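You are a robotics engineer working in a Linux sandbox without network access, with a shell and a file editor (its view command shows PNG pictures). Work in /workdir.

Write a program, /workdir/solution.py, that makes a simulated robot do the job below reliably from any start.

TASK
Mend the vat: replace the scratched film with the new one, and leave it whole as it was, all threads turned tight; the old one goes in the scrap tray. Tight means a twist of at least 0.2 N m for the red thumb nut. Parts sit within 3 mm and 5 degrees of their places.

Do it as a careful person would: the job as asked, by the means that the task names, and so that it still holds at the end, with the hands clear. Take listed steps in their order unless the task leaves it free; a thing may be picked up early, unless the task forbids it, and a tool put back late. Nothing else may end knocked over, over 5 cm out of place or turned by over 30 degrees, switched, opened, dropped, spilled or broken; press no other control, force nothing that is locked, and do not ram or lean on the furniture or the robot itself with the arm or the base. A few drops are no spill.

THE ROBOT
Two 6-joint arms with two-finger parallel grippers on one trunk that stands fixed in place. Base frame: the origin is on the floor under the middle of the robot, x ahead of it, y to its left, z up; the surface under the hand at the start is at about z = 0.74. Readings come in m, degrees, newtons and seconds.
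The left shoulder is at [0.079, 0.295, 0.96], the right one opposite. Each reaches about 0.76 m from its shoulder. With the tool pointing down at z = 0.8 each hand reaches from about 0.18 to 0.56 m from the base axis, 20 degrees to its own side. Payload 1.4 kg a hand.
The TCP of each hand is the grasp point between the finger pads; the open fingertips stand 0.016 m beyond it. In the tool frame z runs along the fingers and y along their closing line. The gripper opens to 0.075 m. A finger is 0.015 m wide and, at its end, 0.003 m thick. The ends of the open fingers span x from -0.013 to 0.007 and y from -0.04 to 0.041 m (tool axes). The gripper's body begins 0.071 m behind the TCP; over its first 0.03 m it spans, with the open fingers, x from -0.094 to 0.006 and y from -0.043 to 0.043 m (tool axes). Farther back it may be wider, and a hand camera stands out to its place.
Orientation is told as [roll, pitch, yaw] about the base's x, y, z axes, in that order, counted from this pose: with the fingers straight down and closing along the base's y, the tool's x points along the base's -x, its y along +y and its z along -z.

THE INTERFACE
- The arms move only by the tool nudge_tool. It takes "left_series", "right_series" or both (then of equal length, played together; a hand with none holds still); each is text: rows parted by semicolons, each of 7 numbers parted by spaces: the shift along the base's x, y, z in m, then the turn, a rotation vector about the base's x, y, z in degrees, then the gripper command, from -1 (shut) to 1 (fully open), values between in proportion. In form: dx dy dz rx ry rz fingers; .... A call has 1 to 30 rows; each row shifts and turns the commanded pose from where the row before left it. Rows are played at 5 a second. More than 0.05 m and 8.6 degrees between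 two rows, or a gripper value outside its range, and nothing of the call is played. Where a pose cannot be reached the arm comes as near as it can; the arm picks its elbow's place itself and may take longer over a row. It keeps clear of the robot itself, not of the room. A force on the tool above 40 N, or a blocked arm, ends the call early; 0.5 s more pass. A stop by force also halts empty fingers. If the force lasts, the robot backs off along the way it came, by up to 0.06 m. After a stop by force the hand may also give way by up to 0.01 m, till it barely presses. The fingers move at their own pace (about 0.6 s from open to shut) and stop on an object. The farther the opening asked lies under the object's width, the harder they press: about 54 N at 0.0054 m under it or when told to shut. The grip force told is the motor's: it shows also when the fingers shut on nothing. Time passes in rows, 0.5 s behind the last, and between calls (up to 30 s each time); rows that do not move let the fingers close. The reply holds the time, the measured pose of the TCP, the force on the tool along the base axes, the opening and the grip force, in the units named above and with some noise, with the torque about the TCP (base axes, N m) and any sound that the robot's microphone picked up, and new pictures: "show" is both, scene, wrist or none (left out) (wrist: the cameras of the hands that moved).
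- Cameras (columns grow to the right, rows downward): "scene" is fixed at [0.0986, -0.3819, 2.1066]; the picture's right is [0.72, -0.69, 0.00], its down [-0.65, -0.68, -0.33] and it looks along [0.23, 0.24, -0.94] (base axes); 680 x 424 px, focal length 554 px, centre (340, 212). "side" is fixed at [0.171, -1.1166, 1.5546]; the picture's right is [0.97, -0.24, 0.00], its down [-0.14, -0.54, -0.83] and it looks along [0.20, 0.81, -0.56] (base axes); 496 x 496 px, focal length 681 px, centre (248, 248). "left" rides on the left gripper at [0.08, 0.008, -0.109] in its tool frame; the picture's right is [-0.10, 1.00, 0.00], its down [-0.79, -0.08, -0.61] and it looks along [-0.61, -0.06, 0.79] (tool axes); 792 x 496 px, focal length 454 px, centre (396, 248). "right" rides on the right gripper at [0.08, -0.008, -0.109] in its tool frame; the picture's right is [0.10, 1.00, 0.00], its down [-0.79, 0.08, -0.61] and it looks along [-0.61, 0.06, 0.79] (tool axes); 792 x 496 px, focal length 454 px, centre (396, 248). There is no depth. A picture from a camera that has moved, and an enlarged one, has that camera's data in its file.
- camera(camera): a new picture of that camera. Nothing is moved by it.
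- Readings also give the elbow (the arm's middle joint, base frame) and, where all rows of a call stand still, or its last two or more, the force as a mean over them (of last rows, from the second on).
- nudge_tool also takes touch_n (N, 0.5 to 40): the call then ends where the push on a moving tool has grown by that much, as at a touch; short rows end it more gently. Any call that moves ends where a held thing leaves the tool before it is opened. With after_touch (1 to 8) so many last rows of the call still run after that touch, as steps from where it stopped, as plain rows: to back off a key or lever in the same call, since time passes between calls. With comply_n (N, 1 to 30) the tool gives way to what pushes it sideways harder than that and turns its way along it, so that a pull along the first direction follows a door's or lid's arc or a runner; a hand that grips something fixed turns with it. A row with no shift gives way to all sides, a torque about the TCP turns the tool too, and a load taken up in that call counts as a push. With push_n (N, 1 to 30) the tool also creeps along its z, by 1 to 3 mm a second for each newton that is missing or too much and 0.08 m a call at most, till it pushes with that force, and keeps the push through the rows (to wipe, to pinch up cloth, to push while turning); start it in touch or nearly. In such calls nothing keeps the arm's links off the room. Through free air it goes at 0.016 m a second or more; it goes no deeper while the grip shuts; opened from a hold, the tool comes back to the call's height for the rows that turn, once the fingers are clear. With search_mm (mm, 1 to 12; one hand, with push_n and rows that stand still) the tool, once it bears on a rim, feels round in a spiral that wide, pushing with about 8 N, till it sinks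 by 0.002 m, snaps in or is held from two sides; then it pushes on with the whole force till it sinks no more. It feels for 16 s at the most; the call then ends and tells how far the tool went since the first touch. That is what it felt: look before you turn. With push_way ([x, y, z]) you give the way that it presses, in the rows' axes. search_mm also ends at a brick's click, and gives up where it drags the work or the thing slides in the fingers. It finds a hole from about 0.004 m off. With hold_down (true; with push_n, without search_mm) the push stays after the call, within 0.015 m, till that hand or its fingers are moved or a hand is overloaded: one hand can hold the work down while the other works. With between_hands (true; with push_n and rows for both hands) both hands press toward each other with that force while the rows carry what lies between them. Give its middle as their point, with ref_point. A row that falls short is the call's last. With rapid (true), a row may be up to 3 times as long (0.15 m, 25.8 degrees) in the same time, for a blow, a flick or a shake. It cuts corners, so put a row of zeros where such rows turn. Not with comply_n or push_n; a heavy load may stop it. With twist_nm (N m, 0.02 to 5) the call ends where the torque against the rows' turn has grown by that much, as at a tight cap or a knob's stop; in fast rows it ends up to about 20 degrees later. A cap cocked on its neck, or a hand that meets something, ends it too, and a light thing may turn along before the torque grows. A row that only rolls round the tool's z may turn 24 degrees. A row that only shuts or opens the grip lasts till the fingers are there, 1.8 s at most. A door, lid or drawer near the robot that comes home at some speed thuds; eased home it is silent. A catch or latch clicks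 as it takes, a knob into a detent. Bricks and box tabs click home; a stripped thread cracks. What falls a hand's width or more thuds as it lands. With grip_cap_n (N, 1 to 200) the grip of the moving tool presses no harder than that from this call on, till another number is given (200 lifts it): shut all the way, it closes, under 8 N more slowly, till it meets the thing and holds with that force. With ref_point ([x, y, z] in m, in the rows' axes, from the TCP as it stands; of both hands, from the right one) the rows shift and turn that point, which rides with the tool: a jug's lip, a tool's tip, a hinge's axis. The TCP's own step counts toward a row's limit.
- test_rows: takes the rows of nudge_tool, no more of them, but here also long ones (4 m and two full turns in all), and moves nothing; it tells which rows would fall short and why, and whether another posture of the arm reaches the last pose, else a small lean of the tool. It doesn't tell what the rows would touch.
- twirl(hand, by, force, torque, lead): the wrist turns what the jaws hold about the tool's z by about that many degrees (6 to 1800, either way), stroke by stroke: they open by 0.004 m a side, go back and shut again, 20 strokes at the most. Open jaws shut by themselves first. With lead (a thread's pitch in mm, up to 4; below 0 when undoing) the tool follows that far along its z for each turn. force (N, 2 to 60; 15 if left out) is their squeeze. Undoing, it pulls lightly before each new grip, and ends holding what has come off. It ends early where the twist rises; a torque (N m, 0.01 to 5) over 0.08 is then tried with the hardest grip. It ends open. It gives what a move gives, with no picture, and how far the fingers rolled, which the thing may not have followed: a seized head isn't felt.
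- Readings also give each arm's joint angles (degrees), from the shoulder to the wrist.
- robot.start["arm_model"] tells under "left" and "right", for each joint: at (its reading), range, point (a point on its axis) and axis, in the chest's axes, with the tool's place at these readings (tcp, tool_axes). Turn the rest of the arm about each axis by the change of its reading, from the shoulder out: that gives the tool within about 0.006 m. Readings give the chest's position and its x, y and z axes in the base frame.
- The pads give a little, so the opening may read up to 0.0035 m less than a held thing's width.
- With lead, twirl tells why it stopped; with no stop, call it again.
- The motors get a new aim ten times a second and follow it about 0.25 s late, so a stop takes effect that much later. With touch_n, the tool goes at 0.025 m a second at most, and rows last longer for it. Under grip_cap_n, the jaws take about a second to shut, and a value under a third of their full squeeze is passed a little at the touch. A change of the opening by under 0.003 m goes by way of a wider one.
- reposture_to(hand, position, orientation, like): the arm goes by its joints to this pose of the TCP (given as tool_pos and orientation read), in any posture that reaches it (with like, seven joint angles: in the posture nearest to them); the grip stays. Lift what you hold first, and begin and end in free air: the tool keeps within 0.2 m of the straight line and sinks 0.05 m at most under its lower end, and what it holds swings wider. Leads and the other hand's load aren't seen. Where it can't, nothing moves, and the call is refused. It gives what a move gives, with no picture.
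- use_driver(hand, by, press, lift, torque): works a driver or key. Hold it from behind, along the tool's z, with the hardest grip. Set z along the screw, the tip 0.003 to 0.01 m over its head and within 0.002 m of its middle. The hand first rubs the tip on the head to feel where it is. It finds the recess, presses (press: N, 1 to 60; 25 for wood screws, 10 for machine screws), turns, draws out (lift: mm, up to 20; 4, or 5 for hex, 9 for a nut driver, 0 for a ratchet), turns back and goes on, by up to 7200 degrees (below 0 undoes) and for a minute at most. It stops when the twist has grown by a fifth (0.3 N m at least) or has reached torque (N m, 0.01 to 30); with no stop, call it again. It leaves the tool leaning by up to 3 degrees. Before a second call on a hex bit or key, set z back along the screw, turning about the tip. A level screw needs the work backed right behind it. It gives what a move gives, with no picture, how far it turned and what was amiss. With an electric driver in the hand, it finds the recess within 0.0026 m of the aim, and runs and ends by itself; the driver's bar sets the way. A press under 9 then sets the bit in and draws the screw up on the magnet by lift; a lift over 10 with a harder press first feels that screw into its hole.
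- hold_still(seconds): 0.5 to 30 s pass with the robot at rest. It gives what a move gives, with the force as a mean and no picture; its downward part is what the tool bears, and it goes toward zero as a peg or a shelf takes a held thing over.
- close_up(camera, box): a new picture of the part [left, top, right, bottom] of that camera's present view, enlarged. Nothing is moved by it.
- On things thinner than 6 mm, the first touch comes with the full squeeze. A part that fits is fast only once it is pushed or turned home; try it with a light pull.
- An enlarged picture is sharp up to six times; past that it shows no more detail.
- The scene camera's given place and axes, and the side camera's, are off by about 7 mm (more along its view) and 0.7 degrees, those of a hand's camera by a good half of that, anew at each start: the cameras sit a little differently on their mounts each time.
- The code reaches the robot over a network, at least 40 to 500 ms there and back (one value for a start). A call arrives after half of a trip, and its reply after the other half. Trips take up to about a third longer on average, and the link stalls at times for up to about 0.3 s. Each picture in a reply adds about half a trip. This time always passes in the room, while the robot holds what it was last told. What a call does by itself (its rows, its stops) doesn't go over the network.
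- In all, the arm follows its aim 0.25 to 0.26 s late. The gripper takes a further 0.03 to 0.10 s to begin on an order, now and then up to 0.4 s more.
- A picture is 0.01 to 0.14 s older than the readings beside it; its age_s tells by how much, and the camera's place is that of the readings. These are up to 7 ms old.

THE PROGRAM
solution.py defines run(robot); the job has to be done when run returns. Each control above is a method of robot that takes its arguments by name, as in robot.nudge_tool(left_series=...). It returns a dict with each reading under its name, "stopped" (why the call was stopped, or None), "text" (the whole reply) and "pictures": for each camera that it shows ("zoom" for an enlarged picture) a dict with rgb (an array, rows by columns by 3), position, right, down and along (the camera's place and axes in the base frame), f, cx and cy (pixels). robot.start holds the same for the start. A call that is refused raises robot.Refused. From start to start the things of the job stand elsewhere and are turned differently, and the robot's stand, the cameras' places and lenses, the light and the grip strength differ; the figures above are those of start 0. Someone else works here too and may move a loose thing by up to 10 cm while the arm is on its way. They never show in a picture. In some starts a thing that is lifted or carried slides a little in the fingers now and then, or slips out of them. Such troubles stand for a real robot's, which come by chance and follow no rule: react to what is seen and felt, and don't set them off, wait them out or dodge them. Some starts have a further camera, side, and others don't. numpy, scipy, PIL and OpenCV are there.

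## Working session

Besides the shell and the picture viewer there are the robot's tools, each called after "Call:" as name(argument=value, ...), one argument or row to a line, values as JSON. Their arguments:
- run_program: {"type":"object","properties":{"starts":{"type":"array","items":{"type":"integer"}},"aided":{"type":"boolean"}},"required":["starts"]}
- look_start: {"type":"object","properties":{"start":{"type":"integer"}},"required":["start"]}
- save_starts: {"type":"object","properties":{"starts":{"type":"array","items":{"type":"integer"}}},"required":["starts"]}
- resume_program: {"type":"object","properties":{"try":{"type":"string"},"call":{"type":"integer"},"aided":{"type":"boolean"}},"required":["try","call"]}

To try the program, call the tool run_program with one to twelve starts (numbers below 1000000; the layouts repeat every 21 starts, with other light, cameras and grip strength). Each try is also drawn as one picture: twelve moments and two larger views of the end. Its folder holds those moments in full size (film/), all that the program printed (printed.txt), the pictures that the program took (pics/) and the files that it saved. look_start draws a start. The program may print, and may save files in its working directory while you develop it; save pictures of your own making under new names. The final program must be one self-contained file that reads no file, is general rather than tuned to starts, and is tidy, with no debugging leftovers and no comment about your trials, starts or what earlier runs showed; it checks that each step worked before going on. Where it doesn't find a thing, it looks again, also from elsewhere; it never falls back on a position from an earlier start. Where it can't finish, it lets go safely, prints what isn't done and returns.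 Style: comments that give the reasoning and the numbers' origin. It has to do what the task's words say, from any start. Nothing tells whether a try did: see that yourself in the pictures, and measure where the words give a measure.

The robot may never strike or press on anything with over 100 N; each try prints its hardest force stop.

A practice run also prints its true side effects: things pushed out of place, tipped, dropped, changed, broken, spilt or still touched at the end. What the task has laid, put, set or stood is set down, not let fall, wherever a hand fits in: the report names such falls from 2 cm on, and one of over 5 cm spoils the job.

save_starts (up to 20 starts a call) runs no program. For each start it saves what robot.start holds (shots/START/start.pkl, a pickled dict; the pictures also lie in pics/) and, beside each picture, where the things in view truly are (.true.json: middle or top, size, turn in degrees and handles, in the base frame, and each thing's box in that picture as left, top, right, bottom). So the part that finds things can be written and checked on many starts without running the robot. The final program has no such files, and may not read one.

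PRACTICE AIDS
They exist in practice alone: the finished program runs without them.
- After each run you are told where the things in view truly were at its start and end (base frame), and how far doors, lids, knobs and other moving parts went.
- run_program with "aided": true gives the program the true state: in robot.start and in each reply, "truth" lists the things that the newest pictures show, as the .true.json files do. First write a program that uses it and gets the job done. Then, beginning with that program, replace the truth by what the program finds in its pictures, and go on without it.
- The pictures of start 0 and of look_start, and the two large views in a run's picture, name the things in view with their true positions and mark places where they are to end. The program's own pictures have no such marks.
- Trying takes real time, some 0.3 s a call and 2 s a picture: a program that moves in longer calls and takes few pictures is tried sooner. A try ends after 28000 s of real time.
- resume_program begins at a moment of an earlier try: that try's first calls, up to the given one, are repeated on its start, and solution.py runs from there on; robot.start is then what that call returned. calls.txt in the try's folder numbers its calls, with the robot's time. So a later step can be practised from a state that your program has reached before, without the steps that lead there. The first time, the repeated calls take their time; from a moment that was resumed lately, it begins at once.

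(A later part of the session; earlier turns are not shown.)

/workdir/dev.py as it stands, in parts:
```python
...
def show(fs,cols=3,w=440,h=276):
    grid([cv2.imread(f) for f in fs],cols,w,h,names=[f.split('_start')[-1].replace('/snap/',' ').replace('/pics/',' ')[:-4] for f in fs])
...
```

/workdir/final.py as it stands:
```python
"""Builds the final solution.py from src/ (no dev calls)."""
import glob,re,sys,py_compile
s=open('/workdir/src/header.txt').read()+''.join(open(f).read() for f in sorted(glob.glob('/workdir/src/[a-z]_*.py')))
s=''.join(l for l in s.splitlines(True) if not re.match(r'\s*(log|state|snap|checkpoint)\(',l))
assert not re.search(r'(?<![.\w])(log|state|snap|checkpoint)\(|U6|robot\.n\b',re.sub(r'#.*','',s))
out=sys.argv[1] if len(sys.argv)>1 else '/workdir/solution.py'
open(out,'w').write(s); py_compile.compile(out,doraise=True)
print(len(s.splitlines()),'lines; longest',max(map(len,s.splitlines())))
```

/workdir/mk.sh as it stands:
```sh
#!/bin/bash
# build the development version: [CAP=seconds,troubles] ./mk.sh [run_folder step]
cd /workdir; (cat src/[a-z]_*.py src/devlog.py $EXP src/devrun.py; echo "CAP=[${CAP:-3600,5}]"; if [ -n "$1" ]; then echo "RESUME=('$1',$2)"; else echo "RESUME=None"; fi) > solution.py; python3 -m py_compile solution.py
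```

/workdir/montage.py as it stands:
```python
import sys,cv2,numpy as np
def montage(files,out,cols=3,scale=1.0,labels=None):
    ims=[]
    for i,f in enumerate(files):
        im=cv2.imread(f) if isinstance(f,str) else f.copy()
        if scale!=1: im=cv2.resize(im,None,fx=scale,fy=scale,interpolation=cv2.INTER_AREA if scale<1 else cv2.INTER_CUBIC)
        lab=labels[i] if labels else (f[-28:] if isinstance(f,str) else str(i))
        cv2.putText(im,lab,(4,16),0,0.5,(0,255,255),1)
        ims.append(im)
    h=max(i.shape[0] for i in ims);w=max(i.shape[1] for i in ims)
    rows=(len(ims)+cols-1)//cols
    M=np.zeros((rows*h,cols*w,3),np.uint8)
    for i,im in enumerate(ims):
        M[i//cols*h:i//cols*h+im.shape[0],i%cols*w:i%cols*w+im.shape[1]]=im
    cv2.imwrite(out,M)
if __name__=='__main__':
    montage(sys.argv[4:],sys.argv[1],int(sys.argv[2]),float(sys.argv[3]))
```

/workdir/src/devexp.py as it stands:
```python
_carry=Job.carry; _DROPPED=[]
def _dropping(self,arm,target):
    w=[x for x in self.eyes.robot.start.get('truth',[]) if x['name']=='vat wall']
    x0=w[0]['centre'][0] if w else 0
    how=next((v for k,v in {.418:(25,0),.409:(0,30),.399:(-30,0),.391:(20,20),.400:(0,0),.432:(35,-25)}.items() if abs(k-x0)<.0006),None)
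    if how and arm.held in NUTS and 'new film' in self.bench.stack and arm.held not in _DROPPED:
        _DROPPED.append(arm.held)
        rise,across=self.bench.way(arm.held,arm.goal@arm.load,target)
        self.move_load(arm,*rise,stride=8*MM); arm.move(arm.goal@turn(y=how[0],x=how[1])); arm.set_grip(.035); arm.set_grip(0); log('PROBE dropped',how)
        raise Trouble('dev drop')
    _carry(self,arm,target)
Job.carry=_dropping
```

```bash
cd /workdir; awk '/STEP 18/,0' tmp/mock12/out.txt | cut -c1-150 | head -20; sed -n 90,99p mock.py | cut -c1-250
```

```text
== STEP 18 put the vat back call 664 t 1167.4 real 86
move vat left [400.11 135.38] -128.83057590253696
see 675 base 0.9 580 [-0.07 0.64 0. -0. -0. -0.08]
settle 0 [-0.5 -0.36 -0.56 0.02 0.09 -0.14] trim [0. 0. 0. 0. 0. 0.]
MOCK NEAR ring
678 1192.1 l took wall miss [-16.6 4.9 3.4 0.8 4.3 -0. ] F [0, 0, 0] tz 0 o 0.0097
679 1194.8 l moved wall miss [-4.9 1. -0.6 0.2 1.1 -0.1] F [0, 0, 0] tz 0 o 0.0097
680 1197.1 l moved wall miss [-5.2 1.9 -1.6 0.4 1.3 0.2] F [0, 0, 0] tz 0 o 0.0097
681 1200.0 l moved wall miss [-3.8 1.4 2.5 0.2 1. 0.2] F [0, 0, 0] tz 0 o 0.0097
MOCK NEAR wall
MOCK NEAR wall
see 686 base 0.9 548 [-22.11 10.62 -0.23 0. 0. 0.26]
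== STEP 19 check the result call 686 t 1205.3 real 87
dz 1
confirm 691 base 0.95 1342 [377.7 145.27 740. ] -128.4 0.3
dz 2
confirm 692 tray 0.91 349 [ 365.98 -203.05 740. ] -63.0 0.3
dz 1
confirm 693 old film 0.91 695 [ 365.58 -203.39 744. ] -63.1 0.2
    def physics(s,a,T0,want):
        T=s.T(a); a.tz=0; B=s.P['base']
        if LEAF is not None and hand_touches(apply(inverse(T),LEAF),a.o): log('MOCK LEAFLET')
        if a.held and want>a.o:
            n=a.held; a.held=None
            if n not in NUTS or s.und[n] is None:
                z=s.floor(n,s.P[n]) if not (n=='wall' and a.fixed) else s.P[n][2,3]
                if s.P[n][2,3]-z>.004: log('MOCK DROP',n,s.P[n][2,3]-z)
                s.put(n,levelled(s.P[n],z))
                if n not in NUTS and n not in s.on and apart(s.P[n],B)<.003: s.on.append(n)
```

```bash
cd /workdir; EXP=src/devexp.py CAP=6000,9 ./mk.sh
```

```text
(no output)
```

Call:
run_program(
  starts=[85,86,90,93,94,96,97,98,99,102,103,104],
  aided=true,
)

```text
start 85: the program ran to its end; ended at 1358 s after 700 calls; force stops 0; side effects: none; picture: runs/027_start85/film.png
truly, at the start (base frame, m): vat bottom frame middle [0.516, 0.123, 0.774], turned -36.0 degrees; new film middle [0.249, 0.181, 0.745], turned -34.0 degrees; sealing ring middle [0.516, 0.123, 0.765], turned -36.0 degrees; vat wall middle [0.516, 0.123, 0.784], turned -36.0 degrees; red thumb nut middle [0.434, 0.182, 0.805], turned -36.0 degrees; red thumb nut middle [0.599, 0.063, 0.805], turned -36.0 degrees; scratched film middle [0.516, 0.123, 0.755], turned -36.0 degrees; scrap tray top [0.68, -0.128, 0.744], turned -54.0 degrees; vat leaflet middle [0.759, 0.201, 0.873], turned -51.0 degrees
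truly, at the end (base frame, m): vat bottom frame middle [0.516, 0.135, 0.774], turned -36.0 degrees; new film middle [0.517, 0.135, 0.755], turned -36.0 degrees; sealing ring middle [0.517, 0.134, 0.765], turned -36.0 degrees; vat wall middle [0.517, 0.135, 0.784], turned -36.0 degrees; red thumb nut middle [0.434, 0.195, 0.805], turned 3.0 degrees; red thumb nut middle [0.599, 0.074, 0.805], turned 96.0 degrees; scratched film middle [0.681, -0.126, 0.749], turned -53.0 degrees; scrap tray top [0.68, -0.128, 0.744], turned -54.0 degrees; square keep middle [0.141, 0.608, 0.777], turned -39.0 degrees; timbered storey middle [0.078, 0.544, 0.763], turned -53.0 degrees; plain wall middle [0.014, 0.658, 0.766], turned -43.0 degrees; plain wall middle [-0.085, 0.559, 0.766], turned -42.0 degrees
The vat is mended.

start 86: the program ran to its end; ended at 1361 s after 719 calls; force stops 0; side effects: none; picture: runs/027_start86/film.png
truly, at the start (base frame, m): vat bottom frame middle [0.498, 0.091, 0.774], turned -116.0 degrees; new film middle [0.461, 0.35, 0.745], turned -94.0 degrees; sealing ring middle [0.498, 0.091, 0.765], turned -116.0 degrees; vat wall middle [0.498, 0.091, 0.784], turned -116.0 degrees; red thumb nut middle [0.543, 0.183, 0.805], turned -116.0 degrees; red thumb nut middle [0.454, -0.001, 0.805], turned -116.0 degrees; scratched film middle [0.498, 0.091, 0.755], turned -116.0 degrees; scrap tray top [0.388, -0.201, 0.744], turned -92.0 degrees; scrap tray middle [0.388, -0.201, 0.752], turned -92.0 degrees
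truly, at the end (base frame, m): vat bottom frame middle [0.497, 0.092, 0.774], turned -116.0 degrees; new film middle [0.497, 0.093, 0.755], turned -115.0 degrees; sealing ring middle [0.496, 0.093, 0.765], turned -116.0 degrees; vat wall middle [0.497, 0.092, 0.784], turned -116.0 degrees; red thumb nut middle [0.541, 0.184, 0.805], turned -111.0 degrees; red thumb nut middle [0.452, 0.0, 0.805], turned 47.0 degrees; scratched film middle [0.39, -0.202, 0.749], turned -92.0 degrees; scrap tray top [0.388, -0.201, 0.744], turned -92.0 degrees; yellow flag middle [0.315, 0.678, 0.765], turned -90.0 degrees; keep roof middle [0.4, 0.68, 0.765], turned -86.0 degrees; timbered storey middle [0.49, 0.68, 0.763], turned -98.0 degrees; gate wall middle [0.315, 0.805, 0.766], turned -92.0 degrees; plain wall middle [0.385, 0.805, 0.766], turned -87.0 degrees; scrap tray middle [0.388, -0.201, 0.752], turned -92.0 degrees; plain wall middle [0.455, 0.805, 0.766], turned -94.0 degrees; square keep middle [0.58, 0.68, 0.777], turned -84.0 degrees
The vat is mended.

start 90: the program ran to its end; ended at 1505 s after 786 calls; force stops 0; side effects: none; picture: runs/027_start90/film.png
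truly, at the start (base frame, m): vat bottom frame middle [0.368, 0.101, 0.78], turned -111.0 degrees; new film middle [0.345, 0.266, 0.745], turned -103.0 degrees; sealing ring middle [0.368, 0.101, 0.771], turned -111.0 degrees; vat wall middle [0.369, 0.1, 0.79], turned -111.0 degrees; red thumb nut middle [0.406, 0.194, 0.816], turned -111.0 degrees; red thumb nut middle [0.332, 0.004, 0.807], turned -111.0 degrees; scratched film middle [0.367, 0.102, 0.761], turned -111.0 degrees; scrap tray top [0.43, -0.218, 0.744], turned 89.0 degrees; scrap tray middle [0.43, -0.218, 0.752], turned 89.0 degrees; keep roof middle [0.35, 0.53, 0.765], turned -86.0 degrees; yellow flag middle [0.265, 0.528, 0.765], turned -90.0 degrees; timbered storey middle [0.44, 0.53, 0.763], turned -98.0 degrees; square keep middle [0.53, 0.53, 0.777], turned -84.0 degrees
truly, at the end (base frame, m): vat bottom frame middle [0.372, 0.102, 0.774], turned -111.0 degrees; new film middle [0.372, 0.101, 0.755], turned -111.0 degrees; sealing ring middle [0.372, 0.102, 0.765], turned -111.0 degrees; vat wall middle [0.373, 0.101, 0.784], turned -111.0 degrees; red thumb nut middle [0.409, 0.197, 0.805], turned -78.0 degrees; red thumb nut middle [0.335, 0.007, 0.805], turned 29.0 degrees; scratched film middle [0.43, -0.222, 0.749], turned -91.0 degrees; scrap tray top [0.43, -0.218, 0.744], turned 89.0 degrees; yellow flag middle [0.265, 0.528, 0.765], turned -90.0 degrees; keep roof middle [0.35, 0.53, 0.765], turned -86.0 degrees; gate wall middle [0.265, 0.655, 0.766], turned -92.0 degrees; plain wall middle [0.335, 0.655, 0.766], turned -87.0 degrees; timbered storey middle [0.44, 0.53, 0.763], turned -98.0 degrees; plain wall middle [0.405, 0.655, 0.766], turned -94.0 degrees; plain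 wall middle [0.475, 0.655, 0.766], turned -88.0 degrees; square keep middle [0.53, 0.53, 0.777], turned -84.0 degrees
Could not put on the sealing ring this time: the fingers missed the ring.
Could not put on the sealing ring this time: stopped in row 4 (right hand): the held thing left the tool; the commanded pose is now the measured one.
The vat is mended.

start 93: the program ran to its end; ended at 1178 s after 590 calls; force stops 0; side effects: none; picture: runs/027_start93/film.png
truly, at the start (base frame, m): vat bottom frame middle [0.418, 0.117, 0.774], turned -110.0 degrees; new film middle [0.337, 0.336, 0.745], turned -79.0 degrees; sealing ring middle [0.418, 0.117, 0.765], turned -110.0 degrees; vat wall middle [0.418, 0.117, 0.784], turned -110.0 degrees; red thumb nut middle [0.454, 0.212, 0.805], turned -110.0 degrees; red thumb nut middle [0.382, 0.021, 0.805], turned -110.0 degrees; scratched film middle [0.418, 0.117, 0.755], turned -110.0 degrees; scrap tray top [0.391, -0.204, 0.744], turned -107.0 degrees; scrap tray middle [0.391, -0.204, 0.752], turned -107.0 degrees; vat leaflet middle [0.676, 0.118, 0.873], turned -90.0 degrees
truly, at the end (base frame, m): vat bottom frame middle [0.416, 0.116, 0.774], turned -109.0 degrees; new film middle [0.415, 0.116, 0.755], turned -109.0 degrees; sealing ring middle [0.415, 0.116, 0.765], turned -109.0 degrees; vat wall middle [0.416, 0.116, 0.784], turned -109.0 degrees; red thumb nut middle [0.282, 0.213, 0.754], turned -110.0 degrees; red thumb nut middle [0.292, -0.004, 0.747], turned -171.0 degrees; scratched film middle [0.394, -0.206, 0.749], turned -108.0 degrees; scrap tray top [0.391, -0.204, 0.744], turned -107.0 degrees; yellow flag middle [0.265, 0.628, 0.765], turned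 -90.0 degrees; keep roof middle [0.35, 0.63, 0.765], turned -86.0 degrees; timbered storey middle [0.44, 0.63, 0.763], turned -98.0 degrees; gate wall middle [0.265, 0.755, 0.766], turned -92.0 degrees; plain wall middle [0.335, 0.755, 0.766], turned -87.0 degrees; plain wall middle [0.405, 0.755, 0.766], turned -94.0 degrees; square keep middle [0.53, 0.63, 0.777], turned -84.0 degrees; scrap tray middle [0.391, -0.204, 0.752], turned -107.0 degrees
Could not put on the new film this time: stopped in row 17 (left hand): the held thing left the tool; the commanded pose is now the measured one.
Could not put on the wall this time: stopped in row 11 (left hand): the held thing left the tool; the commanded pose is now the measured one.
Could not put on the wall this time: stopped in row 15 (left hand): the held thing left the tool; the commanded pose is now the measured one.
Could not start the left nut this time: dev drop.
Could not start the left nut this time: neither hand gets at the left nut.
Could not start the left nut this time: neither hand gets at the left nut.
Could not start the left nut this time: neither hand gets at the left nut.
Could not start the left nut this time: neither hand gets at the left nut.
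Could not start the left nut this time: neither hand gets at the left nut.
CRASH

start 94: the program ran to its end; ended at 1459 s after 814 calls; force stops 0; side effects: none; picture: runs/027_start94/film.png
truly, at the start (base frame, m): vat bottom frame middle [0.511, 0.112, 0.774], turned -41.0 degrees; new film middle [0.264, 0.236, 0.745], turned -43.0 degrees; sealing ring middle [0.511, 0.112, 0.765], turned -41.0 degrees; vat wall middle [0.511, 0.112, 0.784], turned -41.0 degrees; red thumb nut middle [0.434, 0.179, 0.805], turned -41.0 degrees; red thumb nut middle [0.587, 0.045, 0.805], turned -41.0 degrees; scratched film middle [0.511, 0.112, 0.755], turned -41.0 degrees; scrap tray top [0.723, -0.136, 0.744], turned -58.0 degrees; vat leaflet middle [0.588, 0.376, 0.873], turned -32.0 degrees
truly, at the end (base frame, m): vat bottom frame middle [0.494, 0.128, 0.774], turned -41.0 degrees; new film middle [0.495, 0.127, 0.755], turned -41.0 degrees; sealing ring middle [0.494, 0.129, 0.765], turned -41.0 degrees; vat wall middle [0.494, 0.127, 0.784], turned -41.0 degrees; red thumb nut middle [0.417, 0.195, 0.805], turned 54.0 degrees; red thumb nut middle [0.571, 0.061, 0.805], turned -150.0 degrees; scratched film middle [0.729, -0.138, 0.749], turned -59.0 degrees; scrap tray top [0.723, -0.136, 0.744], turned -58.0 degrees; timbered storey middle [0.078, 0.544, 0.763], turned -53.0 degrees; plain wall middle [0.014, 0.658, 0.766], turned -43.0 degrees; vat leaflet middle [0.588, 0.379, 0.873], turned -33.0 degrees; plain wall middle [-0.035, 0.608, 0.766], turned -49.0 degrees; plain wall middle [-0.085, 0.559, 0.766], turned -42.0 degrees
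Could not put on the new film this time: stopped in row 22 (left hand): the held thing left the tool; the commanded pose is now the measured one.
Could not put on the new film this time: the new film is not where it should be.
The vat is mended.

start 96: the program ran to its end; ended at 984 s after 516 calls; force stops 0; side effects: none; picture: runs/027_start96/film.png
truly, at the start (base frame, m): vat bottom frame middle [0.4, 0.135, 0.774], turned -129.0 degrees; new film middle [0.358, 0.355, 0.745], turned -94.0 degrees; sealing ring middle [0.4, 0.135, 0.765], turned -129.0 degrees; vat wall middle [0.4, 0.135, 0.784], turned -129.0 degrees; red thumb nut middle [0.464, 0.215, 0.805], turned -129.0 degrees; red thumb nut middle [0.336, 0.056, 0.805], turned -129.0 degrees; scratched film middle [0.4, 0.135, 0.755], turned -129.0 degrees; scrap tray top [0.366, -0.203, 0.744], turned -63.0 degrees; scrap tray middle [0.366, -0.203, 0.752], turned -63.0 degrees; vat leaflet middle [0.725, 0.153, 0.873], turned -93.0 degrees
truly, at the end (base frame, m): vat bottom frame middle [0.438, 0.104, 0.774], turned -109.0 degrees; new film middle [0.437, 0.104, 0.755], turned -109.0 degrees; sealing ring middle [0.438, 0.104, 0.765], turned -109.0 degrees; vat wall middle [0.437, 0.104, 0.784], turned -109.0 degrees; red thumb nut middle [0.386, 0.172, 0.753], turned -144.0 degrees; red thumb nut middle [0.305, 0.004, 0.747], turned -167.0 degrees; scratched film middle [0.372, -0.201, 0.749], turned -63.0 degrees; scrap tray top [0.366, -0.203, 0.744], turned -63.0 degrees; yellow flag middle [0.265, 0.728, 0.765], turned -90.0 degrees; keep roof middle [0.35, 0.73, 0.765], turned -86.0 degrees; timbered storey middle [0.44, 0.73, 0.763], turned -98.0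 degrees; scrap tray middle [0.366, -0.203, 0.752], turned -63.0 degrees; square keep middle [0.53, 0.73, 0.777], turned -84.0 degrees; gate wall middle [0.265, 0.855, 0.766], turned -92.0 degrees; plain wall middle [0.335, 0.855, 0.766], turned -87.0 degrees; plain wall middle [0.405, 0.855, 0.766], turned -94.0 degrees
Could not put on the new film this time: the new film is not where it should be.
Could not start the left nut this time: dev drop.
Could not start the left nut this time: neither hand gets at the left nut.
Could not start the left nut this time: neither hand gets at the left nut.
Could not start the left nut this time: neither hand gets at the left nut.
Could not start the left nut this time: neither hand gets at the left nut.
Could not start the left nut this time: neither hand gets at the left nut.
Could not start the left nut this time: neither hand gets at the left nut.
Could not start the left nut this time: neither hand gets at the left nut.
Not done: start the left nut; start the right nut; run the left nut down; screw the right nut tight; screw the left nut tight; put the vat back; check the result

start 97: the program ran to its end; ended at 1373 s after 793 calls; force stops 0; side effects: none; picture: runs/027_start97/film.png
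truly, at the start (base frame, m): vat bottom frame middle [0.432, 0.119, 0.774], turned -56.0 degrees; new film middle [0.247, 0.249, 0.745], turned -54.0 degrees; sealing ring middle [0.432, 0.119, 0.765], turned -56.0 degrees; vat wall middle [0.432, 0.119, 0.784], turned -56.0 degrees; red thumb nut middle [0.375, 0.204, 0.805], turned -56.0 degrees; red thumb nut middle [0.49, 0.035, 0.805], turned -56.0 degrees; scratched film middle [0.432, 0.119, 0.755], turned -56.0 degrees; scrap tray top [0.662, -0.11, 0.744], turned -56.0 degrees; scrap tray middle [0.662, -0.11, 0.752], turned -56.0 degrees
truly, at the end (base frame, m): vat bottom frame middle [0.431, 0.12, 0.774], turned -56.0 degrees; new film middle [0.431, 0.12, 0.755], turned -56.0 degrees; sealing ring middle [0.431, 0.12, 0.765], turned -56.0 degrees; vat wall middle [0.431, 0.12, 0.784], turned -56.0 degrees; red thumb nut middle [0.374, 0.205, 0.805], turned -31.0 degrees; red thumb nut middle [0.488, 0.036, 0.805], turned 121.0 degrees; scratched film middle [0.658, -0.108, 0.749], turned -56.0 degrees; scrap tray top [0.662, -0.11, 0.744], turned -56.0 degrees; square keep middle [0.141, 0.679, 0.777], turned -39.0 degrees; plain wall middle [-0.035, 0.679, 0.766], turned -49.0 degrees
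Could not put on the new film this time: the base is not where it should be.
Could not start the left nut this time: the left arm cannot reach [0.33 0.11 0.84].
Could not start the right nut this time: the right arm cannot reach [ 0.48 -0.08  0.84].
The vat is mended.

start 98: the program ran to its end; ended at 1603 s after 875 calls; force stops 0; side effects: none; picture: runs/027_start98/film.png
truly, at the start (base frame, m): vat bottom frame middle [0.409, 0.14, 0.774], turned -92.0 degrees; new film middle [0.281, 0.365, 0.745], turned -75.0 degrees; sealing ring middle [0.409, 0.14, 0.765], turned -92.0 degrees; vat wall middle [0.409, 0.14, 0.784], turned -92.0 degrees; red thumb nut middle [0.412, 0.242, 0.805], turned -92.0 degrees; red thumb nut middle [0.406, 0.039, 0.805], turned -92.0 degrees; scratched film middle [0.409, 0.14, 0.755], turned -92.0 degrees; scrap tray top [0.372, -0.195, 0.744], turned -69.0 degrees; scrap tray middle [0.372, -0.195, 0.752], turned -69.0 degrees; vat leaflet middle [0.659, 0.166, 0.873], turned -80.0 degrees
truly, at the end (base frame, m): vat bottom frame middle [0.41, 0.139, 0.774], turned -92.0 degrees; new film middle [0.41, 0.139, 0.755], turned -92.0 degrees; sealing ring middle [0.41, 0.139, 0.765], turned -92.0 degrees; vat wall middle [0.41, 0.14, 0.784], turned -92.0 degrees; red thumb nut middle [0.413, 0.241, 0.805], turned -1.0 degrees; red thumb nut middle [0.407, 0.037, 0.805], turned 4.0 degrees; scratched film middle [0.374, -0.196, 0.749], turned -69.0 degrees; scrap tray top [0.372, -0.195, 0.744], turned -69.0 degrees; keep roof middle [0.3, 0.68, 0.765], turned -86.0 degrees; yellow flag middle [0.215, 0.678, 0.765], turned -90.0 degrees; timbered storey middle [0.39, 0.68, 0.763], turned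 -98.0 degrees; square keep middle [0.48, 0.68, 0.777], turned -84.0 degrees; plain wall middle [0.285, 0.805, 0.766], turned -87.0 degrees; plain wall middle [0.355, 0.805, 0.766], turned -94.0 degrees; gate wall middle [0.215, 0.805, 0.766], turned -92.0 degrees; scrap tray middle [0.372, -0.195, 0.752], turned -69.0 degrees
Could not put on the wall this time: the wall is not where it should be.
Could not start the left nut this time: dev drop.
Could not start the right nut this time: dev drop.
Could not start the right nut this time: the right nut is not where it should be.
Could not start the right nut this time: the right nut is not where it should be.
The vat is mended.

start 99: the program ran to its end; ended at 756 s after 454 calls; force stops 0; side effects: none; picture: runs/027_start99/film.png
truly, at the start (base frame, m): vat bottom frame middle [0.399, 0.091, 0.774], turned -101.0 degrees; new film middle [0.251, 0.304, 0.745], turned -98.0 degrees; sealing ring middle [0.399, 0.091, 0.765], turned -101.0 degrees; vat wall middle [0.399, 0.091, 0.784], turned -101.0 degrees; red thumb nut middle [0.418, 0.191, 0.805], turned -101.0 degrees; red thumb nut middle [0.38, -0.009, 0.805], turned -101.0 degrees; scratched film middle [0.399, 0.091, 0.755], turned -101.0 degrees; scrap tray top [0.399, -0.24, 0.744], turned -98.0 degrees; scrap tray middle [0.399, -0.24, 0.752], turned -98.0 degrees; vat leaflet middle [0.655, -0.002, 0.873], turned -95.0 degrees
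truly, at the end (base frame, m): vat bottom frame middle [0.399, 0.091, 0.774], turned -100.0 degrees; new film middle [0.26, 0.397, 0.745], turned -98.0 degrees; sealing ring middle [0.598, 0.438, 0.745], turned -85.0 degrees; vat wall middle [0.448, 0.376, 0.754], turned -100.0 degrees; red thumb nut middle [0.358, 0.241, 0.747], turned -163.0 degrees; red thumb nut middle [0.3, -0.044, 0.747], turned -162.0 degrees; scratched film middle [0.404, -0.245, 0.749], turned -99.0 degrees; scrap tray top [0.399, -0.24, 0.744], turned -98.0 degrees; yellow flag middle [0.215, 0.678, 0.765], turned -90.0 degrees; keep roof middle [0.3, 0.68, 0.765], turned -86.0 degrees; timbered storey middle [0.39, 0.68, 0.763], turned -98.0 degrees; square keep middle [0.48, 0.68, 0.777], turned -84.0 degrees; gate wall middle [0.215, 0.805, 0.766], turned -92.0 degrees; plain wall middle [0.285, 0.805, 0.766], turned -87.0 degrees; scrap tray middle [0.399, -0.24, 0.752], turned -98.0 degrees; plain wall middle [0.355, 0.805, 0.766], turned -94.0 degrees
Could not put on the new film this time: the new film is not where it should be.
Could not put on the new film this time: no grip takes the new film to its place.
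Could not put on the new film this time: no grip takes the new film to its place.
Could not put on the new film this time: no grip takes the new film to its place.
Could not put on the new film this time: no grip takes the new film to its place.
Could not put on the new film this time: no grip takes the new film to its place.
Could not put on the new film this time: no grip takes the new film to its place.
Could not put on the new film this time: no grip takes the new film to its place.
Not done: put on the new film; put on the sealing ring; put on the wall; start the left nut; start the right nut; run the left nut down; screw the right nut tight; screw the left nut tight; put the vat back; check the result

start 102: the program ran to its end; ended at 1017 s after 522 calls; force stops 0; side effects: none; picture: runs/027_start102/film.png
truly, at the start (base frame, m): vat bottom frame middle [0.534, 0.118, 0.774], turned -80.0 degrees; new film middle [0.368, 0.356, 0.745], turned -94.0 degrees; sealing ring middle [0.534, 0.118, 0.765], turned -80.0 degrees; vat wall middle [0.534, 0.118, 0.784], turned -80.0 degrees; red thumb nut middle [0.516, 0.218, 0.805], turned -80.0 degrees; red thumb nut middle [0.552, 0.017, 0.805], turned -80.0 degrees; scratched film middle [0.534, 0.118, 0.755], turned -80.0 degrees; scrap tray top [0.474, -0.248, 0.744], turned -98.0 degrees; scrap tray middle [0.474, -0.248, 0.752], turned -98.0 degrees; yellow flag middle [0.315, 0.678, 0.765], turned -90.0 degrees; keep roof middle [0.4, 0.68, 0.765], turned -86.0 degrees; timbered storey middle [0.49, 0.68, 0.763], turned -98.0 degrees; gate wall middle [0.315, 0.805, 0.766], turned -92.0 degrees; plain wall middle [0.385, 0.805, 0.766], turned -87.0 degrees
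truly, at the end (base frame, m): vat bottom frame middle [0.41, 0.064, 0.774], turned -109.0 degrees; new film middle [0.412, 0.064, 0.755], turned -109.0 degrees; sealing ring middle [0.533, 0.038, 0.745], turned -111.0 degrees; vat wall middle [0.532, 0.3, 0.754], turned -95.0 degrees; red thumb nut middle [0.324, 0.168, 0.747], turned 176.0 degrees; red thumb nut middle [0.319, -0.086, 0.747], turned -175.0 degrees; scratched film middle [0.477, -0.249, 0.749], turned -98.0 degrees; scrap tray top [0.474, -0.248, 0.744], turned -98.0 degrees; yellow flag middle [0.315, 0.678, 0.765], turned -90.0 degrees; keep roof middle [0.4, 0.68, 0.765], turned -86.0 degrees; timbered storey middle [0.49, 0.68, 0.763], turned -98.0 degrees; scrap tray middle [0.474, -0.248, 0.752], turned -98.0 degrees; square keep middle [0.58, 0.68, 0.777], turned -84.0 degrees; plain wall middle [0.455, 0.805, 0.766], turned -94.0 degrees; plain wall middle [0.525, 0.805, 0.766], turned -88.0 degrees
Could not put on the sealing ring this time: stopped in row 15 (left hand): the held thing left the tool; the commanded pose is now the measured one.
Could not put on the sealing ring this time: something is in the way of the left hand.
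Could not put on the sealing ring this time: something is in the way of the left hand.
Could not put on the sealing ring this time: something is in the way of the left hand.
Could not put on the sealing ring this time: something is in the way of the left hand.
Could not put on the sealing ring this time: something is in the way of the left hand.
Could not put on the sealing ring this time: something is in the way of the left hand.
Could not put on the sealing ring this time: something is in the way of the left hand.
Not done: put on the sealing ring; put on the wall; start the left nut; start the right nut; run the left nut down; screw the right nut tight; screw the left nut tight; put the vat back; check the result

start 103: the program ran to its end; ended at 1377 s after 723 calls; force stops 0; side effects: none; picture: runs/027_start103/film.png
truly, at the start (base frame, m): vat bottom frame middle [0.392, 0.133, 0.774], turned -115.0 degrees; new film middle [0.312, 0.347, 0.745], turned -84.0 degrees; sealing ring middle [0.392, 0.133, 0.765], turned -115.0 degrees; vat wall middle [0.392, 0.133, 0.784], turned -115.0 degrees; red thumb nut middle [0.434, 0.225, 0.805], turned -115.0 degrees; red thumb nut middle [0.349, 0.04, 0.805], turned -115.0 degrees; scratched film middle [0.392, 0.133, 0.755], turned -115.0 degrees; scrap tray top [0.36, -0.186, 0.744], turned -86.0 degrees; scrap tray middle [0.36, -0.186, 0.752], turned -86.0 degrees; keep roof middle [0.3, 0.68, 0.765], turned -86.0 degrees; timbered storey middle [0.39, 0.68, 0.763], turned -98.0 degrees; square keep middle [0.48, 0.68, 0.777], turned -84.0 degrees; plain wall middle [0.285, 0.805, 0.766], turned -87.0 degrees; plain wall middle [0.355, 0.805, 0.766], turned -94.0 degrees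; plain wall middle [0.425, 0.805, 0.766], turned -88.0 degrees
truly, at the end (base frame, m): vat bottom frame middle [0.392, 0.131, 0.774], turned -114.0 degrees; new film middle [0.391, 0.131, 0.755], turned -114.0 degrees; sealing ring middle [0.391, 0.131, 0.765], turned -114.0 degrees; vat wall middle [0.393, 0.131, 0.784], turned -114.0 degrees; red thumb nut middle [0.434, 0.224, 0.805], turned -86.0 degrees; red thumb nut middle [0.35, 0.038, 0.805], turned -88.0 degrees; scratched film middle [0.364, -0.181, 0.749], turned -85.0 degrees; scrap tray top [0.36, -0.186, 0.744], turned -86.0 degrees; keep roof middle [0.3, 0.68, 0.765], turned -86.0 degrees; timbered storey middle [0.39, 0.68, 0.763], turned -98.0 degrees; square keep middle [0.48, 0.68, 0.777], turned -84.0 degrees; gate wall middle [0.215, 0.805, 0.766], turned -92.0 degrees; scrap tray middle [0.36, -0.186, 0.752], turned -86.0 degrees
Could not put on the wall this time: the wall is not where it should be.
The vat is mended.

start 104: the program ran to its end; ended at 1373 s after 749 calls; force stops 0; side effects: none; picture: runs/027_start104/film.png
truly, at the start (base frame, m): vat bottom frame middle [0.506, 0.138, 0.774], turned -69.0 degrees; new film middle [0.313, 0.252, 0.745], turned -86.0 degrees; sealing ring middle [0.506, 0.138, 0.765], turned -69.0 degrees; vat wall middle [0.506, 0.138, 0.784], turned -69.0 degrees; red thumb nut middle [0.469, 0.234, 0.805], turned -69.0 degrees; red thumb nut middle [0.542, 0.043, 0.805], turned -69.0 degrees; scratched film middle [0.506, 0.138, 0.755], turned -69.0 degrees; scrap tray top [0.379, -0.196, 0.744], turned -103.0 degrees; scrap tray middle [0.379, -0.196, 0.752], turned -103.0 degrees; vat leaflet middle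 [0.729, 0.081, 0.873], turned -89.0 degrees
truly, at the end (base frame, m): vat bottom frame middle [0.506, 0.138, 0.774], turned -69.0 degrees; new film middle [0.506, 0.139, 0.755], turned -69.0 degrees; sealing ring middle [0.506, 0.138, 0.765], turned -69.0 degrees; vat wall middle [0.506, 0.139, 0.784], turned -69.0 degrees; red thumb nut middle [0.471, 0.234, 0.805], turned -33.0 degrees; red thumb nut middle [0.542, 0.043, 0.805], turned -91.0 degrees; scratched film middle [0.382, -0.196, 0.749], turned -103.0 degrees; scrap tray top [0.379, -0.196, 0.744], turned -103.0 degrees; yellow flag middle [0.265, 0.628, 0.765], turned -90.0 degrees; keep roof middle [0.35, 0.63, 0.765], turned -86.0 degrees; timbered storey middle [0.44, 0.63, 0.763], turned -98.0 degrees; gate wall middle [0.265, 0.755, 0.766], turned -92.0 degrees; plain wall middle [0.335, 0.755, 0.766], turned -87.0 degrees; plain wall middle [0.405, 0.755, 0.766], turned -94.0 degrees; square keep middle [0.53, 0.63, 0.777], turned -84.0 degrees; scrap tray middle [0.379, -0.196, 0.752], turned -103.0 degrees
Could not put on the new film this time: stopped in row 11 (left hand): the held thing left the tool; the commanded pose is now the measured one.
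The vat is mended.
```

```bash
cd /workdir; cd runs; awk '/STEP 11/,0' 027_start102/out.txt | grep -v -E "^dz|confirm" | cut -c1-170 | head -30; awk '/STEP 10/,0' 027_start99/out.txt | grep -v -E "^dz" | cut -c1-200 | head -14; ls 027_start102/snap | tail -5;  ls 027_start99/snap | tail -3; ls 027_start93/snap | tail -2; ls 027_start96/snap | tail -2
```

```text
== STEP 11 put on the sealing ring call 369 t 744.8 real 2102
see 379 ring 0.8 288 [-0.58 -0.87 0.13 -0. -0.02 -0.11]
settle 2 [ 0.33 -0.09 -0.37 0. -0. -0.23] trim [ 0. 0. -0.25 0.17 0. -0.13]
384 773.5 l took ring miss [ 1.2 -0.7 2. -0.1 -0.2 -0.2] F [0.0, -0.5, 2.0] tz -0.01 o 0.0113
!! 385 nudge_tool ['stopped:stopped in row 15 (left hand): the held thing left the tool; the commanded pose is now the measured one', 'stopped in row 15 (left hand):the h
TROUBLE put on the sealing ring stopped in row 15 (left hand): the held thing left the tool; the commanded pose is now the measured one
rough 398 ring [(np.float64(0.7), np.int64(473), array([530., 35., 740.]), 0)]
inspect 408 ring 0.82 365.5 [531.03 36.17 740.27] -110 0
see 422 ring 0.8 272 [ 1.09 1.2 -0.12 0. 0.01 0.07]
settle 0 [ 0.87 -0.33 16.76 -0.09 -0.37 -0.04] trim [0. 0. 0. 0. 0. 0.]
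TROUBLE put on the sealing ring something is in the way of the left hand
see 439 ring 0.78 270 [ 0.3 1.04 -0.16 0.01 0.01 0.01]
settle 0 [-1.91 -0.17 16.19 0.25 0.23 0.2 ] trim [0. 0. 0. 0. 0. 0.]
TROUBLE put on the sealing ring something is in the way of the left hand
see 454 ring 0.79 282 [-0.28 -0.98 -0.12 0. 0.01 -0.1 ]
settle 0 [-0.28 1.14 16.49 0.18 0.05 0.31] trim [0. 0. 0. 0. 0. 0.]
TROUBLE put on the sealing ring something is in the way of the left hand
see 469 ring 0.81 286 [ 1.09 1.36 -0.05 0. 0. 0.25]
settle 0 [-1.86 -1.5 16.27 0.21 0.14 -0.04] trim [0. 0. 0. 0. 0. 0.]
TROUBLE put on the sealing ring something is in the way of the left hand
see 485 ring 0.8 262 [ 0.89 0.92 0.03 -0. -0. 0.12]
settle 0 [-0.77 -0.16 16.28 0.2 -0.17 0.01] trim [0. 0. 0. 0. 0. 0.]
TROUBLE put on the sealing ring something is in the way of the left hand
see 501 ring 0.79 286 [ 0.19 0.38 -0.04 0. 0. -0.03]
settle 0 [-1.09 0.53 16.6 0.2 -0.17 0.04] trim [0. 0. 0. 0. 0. 0.]
TROUBLE put on the sealing ring something is in the way of the left hand
see 516 ring 0.79 269 [-0.39 -0.83 0.06 -0. -0.01 0.04]
settle 0 [-1.27 0.19 16.89 0.3 -0.2 -0.2 ] trim [0. 0. 0. 0. 0. 0.]
TROUBLE put on the sealing ring something is in the way of the left hand
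== STEP 99 end call 522 t 1016.6 real 2519
== STEP 10 put on the new film call 317 t 640.8 real 1879
!! 321 test_rows ["left hand would fall short:row 3, 4, 5, 6, 7, 8, 9, 10, 11 (row 3: the arm would meet the robot's body; short by 0.033 m and 10.0 degrees; another posture of the arm reaches the las
loose 0.21 0.22 [-0.09 -0.12 -0.54 0.1 0.61 0.02]
see 326 new film 0.21 313 [ 1.06 18.16 -0.01 0. 0. 0.14]
TROUBLE put on the new film the new film is not where it should be
rough 336 new film [(np.float64(0.82), np.int64(473), array([276., 384., 742.]), 1)]
inspect 346 new film 0.82 426.0 [275.91 384.58 740.89] -98 1
confirm 350 base 0.87 555 [416.32 73.12 740. ] -99.7 0.8
confirm 351 ring 0.86 478 [617.71 421.78 740. ] -85.1 1.0
confirm 352 wall 0.89 486 [465.53 359.79 740. ] -100.2 0.9
confirm 353 left nut 0.55 189 [374.92 224.39 740. ] -13.1 0.3
confirm 354 right nut 0.65 192 [315.8 -62.64 740. ] 43.2 0.3
!! 355 test_rows ["left hand would fall short:row 4, 5, 6, 7, 8, 9, 10, 11, 12, 13 (row 4: the arm would meet the robot's body; short by 0.027 m and 12.0 degrees; another posture of the arm reaches th
!! 357 test_rows ["left hand would fall short:row 3, 4, 5, 6, 7, 8, 9, 10, 11, 12 (row 3: the arm would meet the robot's body; short by 0.03 m and 11.0 degrees; another posture of the arm reaches the 
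0485_ring.pkl
0501_ring.jpg
0501_ring.pkl
0516_ring.jpg
0516_ring.pkl
0326_new_film.pkl
0346_inspect_new_film.jpg
0346_inspect_new_film.pkl
0566_inspect_left_nut.jpg
0566_inspect_left_nut.pkl
0499_inspect_left_nut.jpg
0499_inspect_left_nut.pkl
```

```bash
cd /workdir; cat > tmp/t2.py <<'E'
exec(open('/workdir/dev.py').read())
fs=['runs/027_start102/snap/0422_ring.jpg','runs/027_start99/snap/0346_inspect_new_film.jpg','runs/027_start93/snap/0566_inspect_left_nut.jpg','runs/027_start96/snap/0499_inspect_left_nut.jpg']
show(fs,2,660,413)
E
python3 tmp/t2.py; cat tmp/ck.py | head -20; cd runs; for s in 93 96; do awk '/STEP 13/,0' 027_start$s/out.txt | grep -v -E "^dz|confirm" | cut -c1-200 | head -14; done
```

```text
exec(open('/workdir/dev.py').read())
class FakeR:
    class Refused(Exception): pass
    n=0
    def test_rows(s,**k): return {}
def ckjob(run,step):
    d='/workdir/runs/'+run; ck=pickle.load(open(d+'/ck%02d.pkl'%step,'rb')); r=FakeR(); r.start=_unpack(pickle.load(open(d+'/log.pkl','rb')))
    job=Job(r)
    for a,v in zip(job.arms,ck['arms']): vars(a).update(v)
    vars(job.bench).update(ck['bench']); vars(job).update(ck['job']); return job
def mapimg(b,out='/workdir/tmp/m.png',extra=()):
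    im=np.dstack([b.table*90+b.clutter*100]*3).astype('uint8'); im=cv2.resize(im,None,fx=3,fy=3,interpolation=0)
    for n,sh,p in b.things()+list(extra):
        for u in cells(apply(p,sh.edges[:,:3])): cv2.circle(im,tuple((u*3+1).astype(int)),1,(0,255,0),-1)
    cv2.imwrite(out,np.ascontiguousarray(im.transpose(1,0,2)[::-1,::-1]))
== STEP 13 start the left nut call 530 t 1090.1 real 2586
see 536 left nut 0.74 191 [-2.39 -0.67 -0.02 0. -0. -0.01]
settle 1 [-0.23 -0.22 -0.79 0.05 0.19 0.09] trim [0. 0. 0. 0. 0. 0.]
540 1106.7 l took left nut miss [-0. -0. -0.1 0. 0.1 0.1] F [1.1, 0.7, 0.6] tz 0.02 o 0.0252
541 1110.6 l moved left nut miss [ 1.9 -1.3 0.1 -0.2 -0.3 -0. ] F [0.1, 0.1, -0.5] tz 0.02 o 0.0252
PROBE dropped (25, 0)
TROUBLE start the left nut dev drop
rough 556 left nut [(np.float64(0.86), np.int64(294), array([281., 200., 754.]), 90)]
inspect 566 left nut 0.77 187.0 [280.81 199.87 752.54] -123 90
!! 574 test_rows ["left hand would fall short:row 8 (row 8: the arm would meet the robot's body; short by 0.034 m and 0.0 degrees; no clear posture reaches the last pose from here; it does with the to
TROUBLE start the left nut neither hand gets at the left nut
!! 578 test_rows ["left hand would fall short:row 8 (row 8: the arm would meet the robot's body; short by 0.034 m and 0.0 degrees; no clear posture reaches the last pose from here; it does with the to
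TROUBLE start the left nut neither hand gets at the left nut
!! 582 test_rows ["left hand would fall short:row 8 (row 8: the arm would meet the robot's body; short by 0.034 m and 0.0 degrees; no clear posture reaches the last pose from here; it does with the to
== STEP 13 start the left nut call 463 t 908.2 real 2376
see 469 left nut 0.74 191 [-0.72 -0.71 -0.05 0. 0. 0.01]
settle 1 [-0.28 0.1 -0.92 0.03 0.08 0.1 ] trim [0. 0. 0. 0. 0. 0.]
473 923.5 l took left nut miss [-0.1 -0.3 -0.4 0.1 0.2 -0. ] F [-1.6, -0.5, 0.8] tz -0.02 o 0.0255
474 927.4 l moved left nut miss [-0.2 1.1 -0.2 -0.1 -0.2 -0.2] F [1.4, -0.6, -0.5] tz -0.03 o 0.0255
PROBE dropped (0, 0)
TROUBLE start the left nut dev drop
rough 489 left nut [(np.float64(0.75), np.int64(202), array([372., 163., 757.]), 90)]
inspect 499 left nut 0.69 190.5 [372.79 162.84 752.83] 30 90
TROUBLE start the left nut neither hand gets at the left nut
TROUBLE start the left nut neither hand gets at the left nut
TROUBLE start the left nut neither hand gets at the left nut
TROUBLE start the left nut neither hand gets at the left nut
TROUBLE start the left nut neither hand gets at the left nut
```

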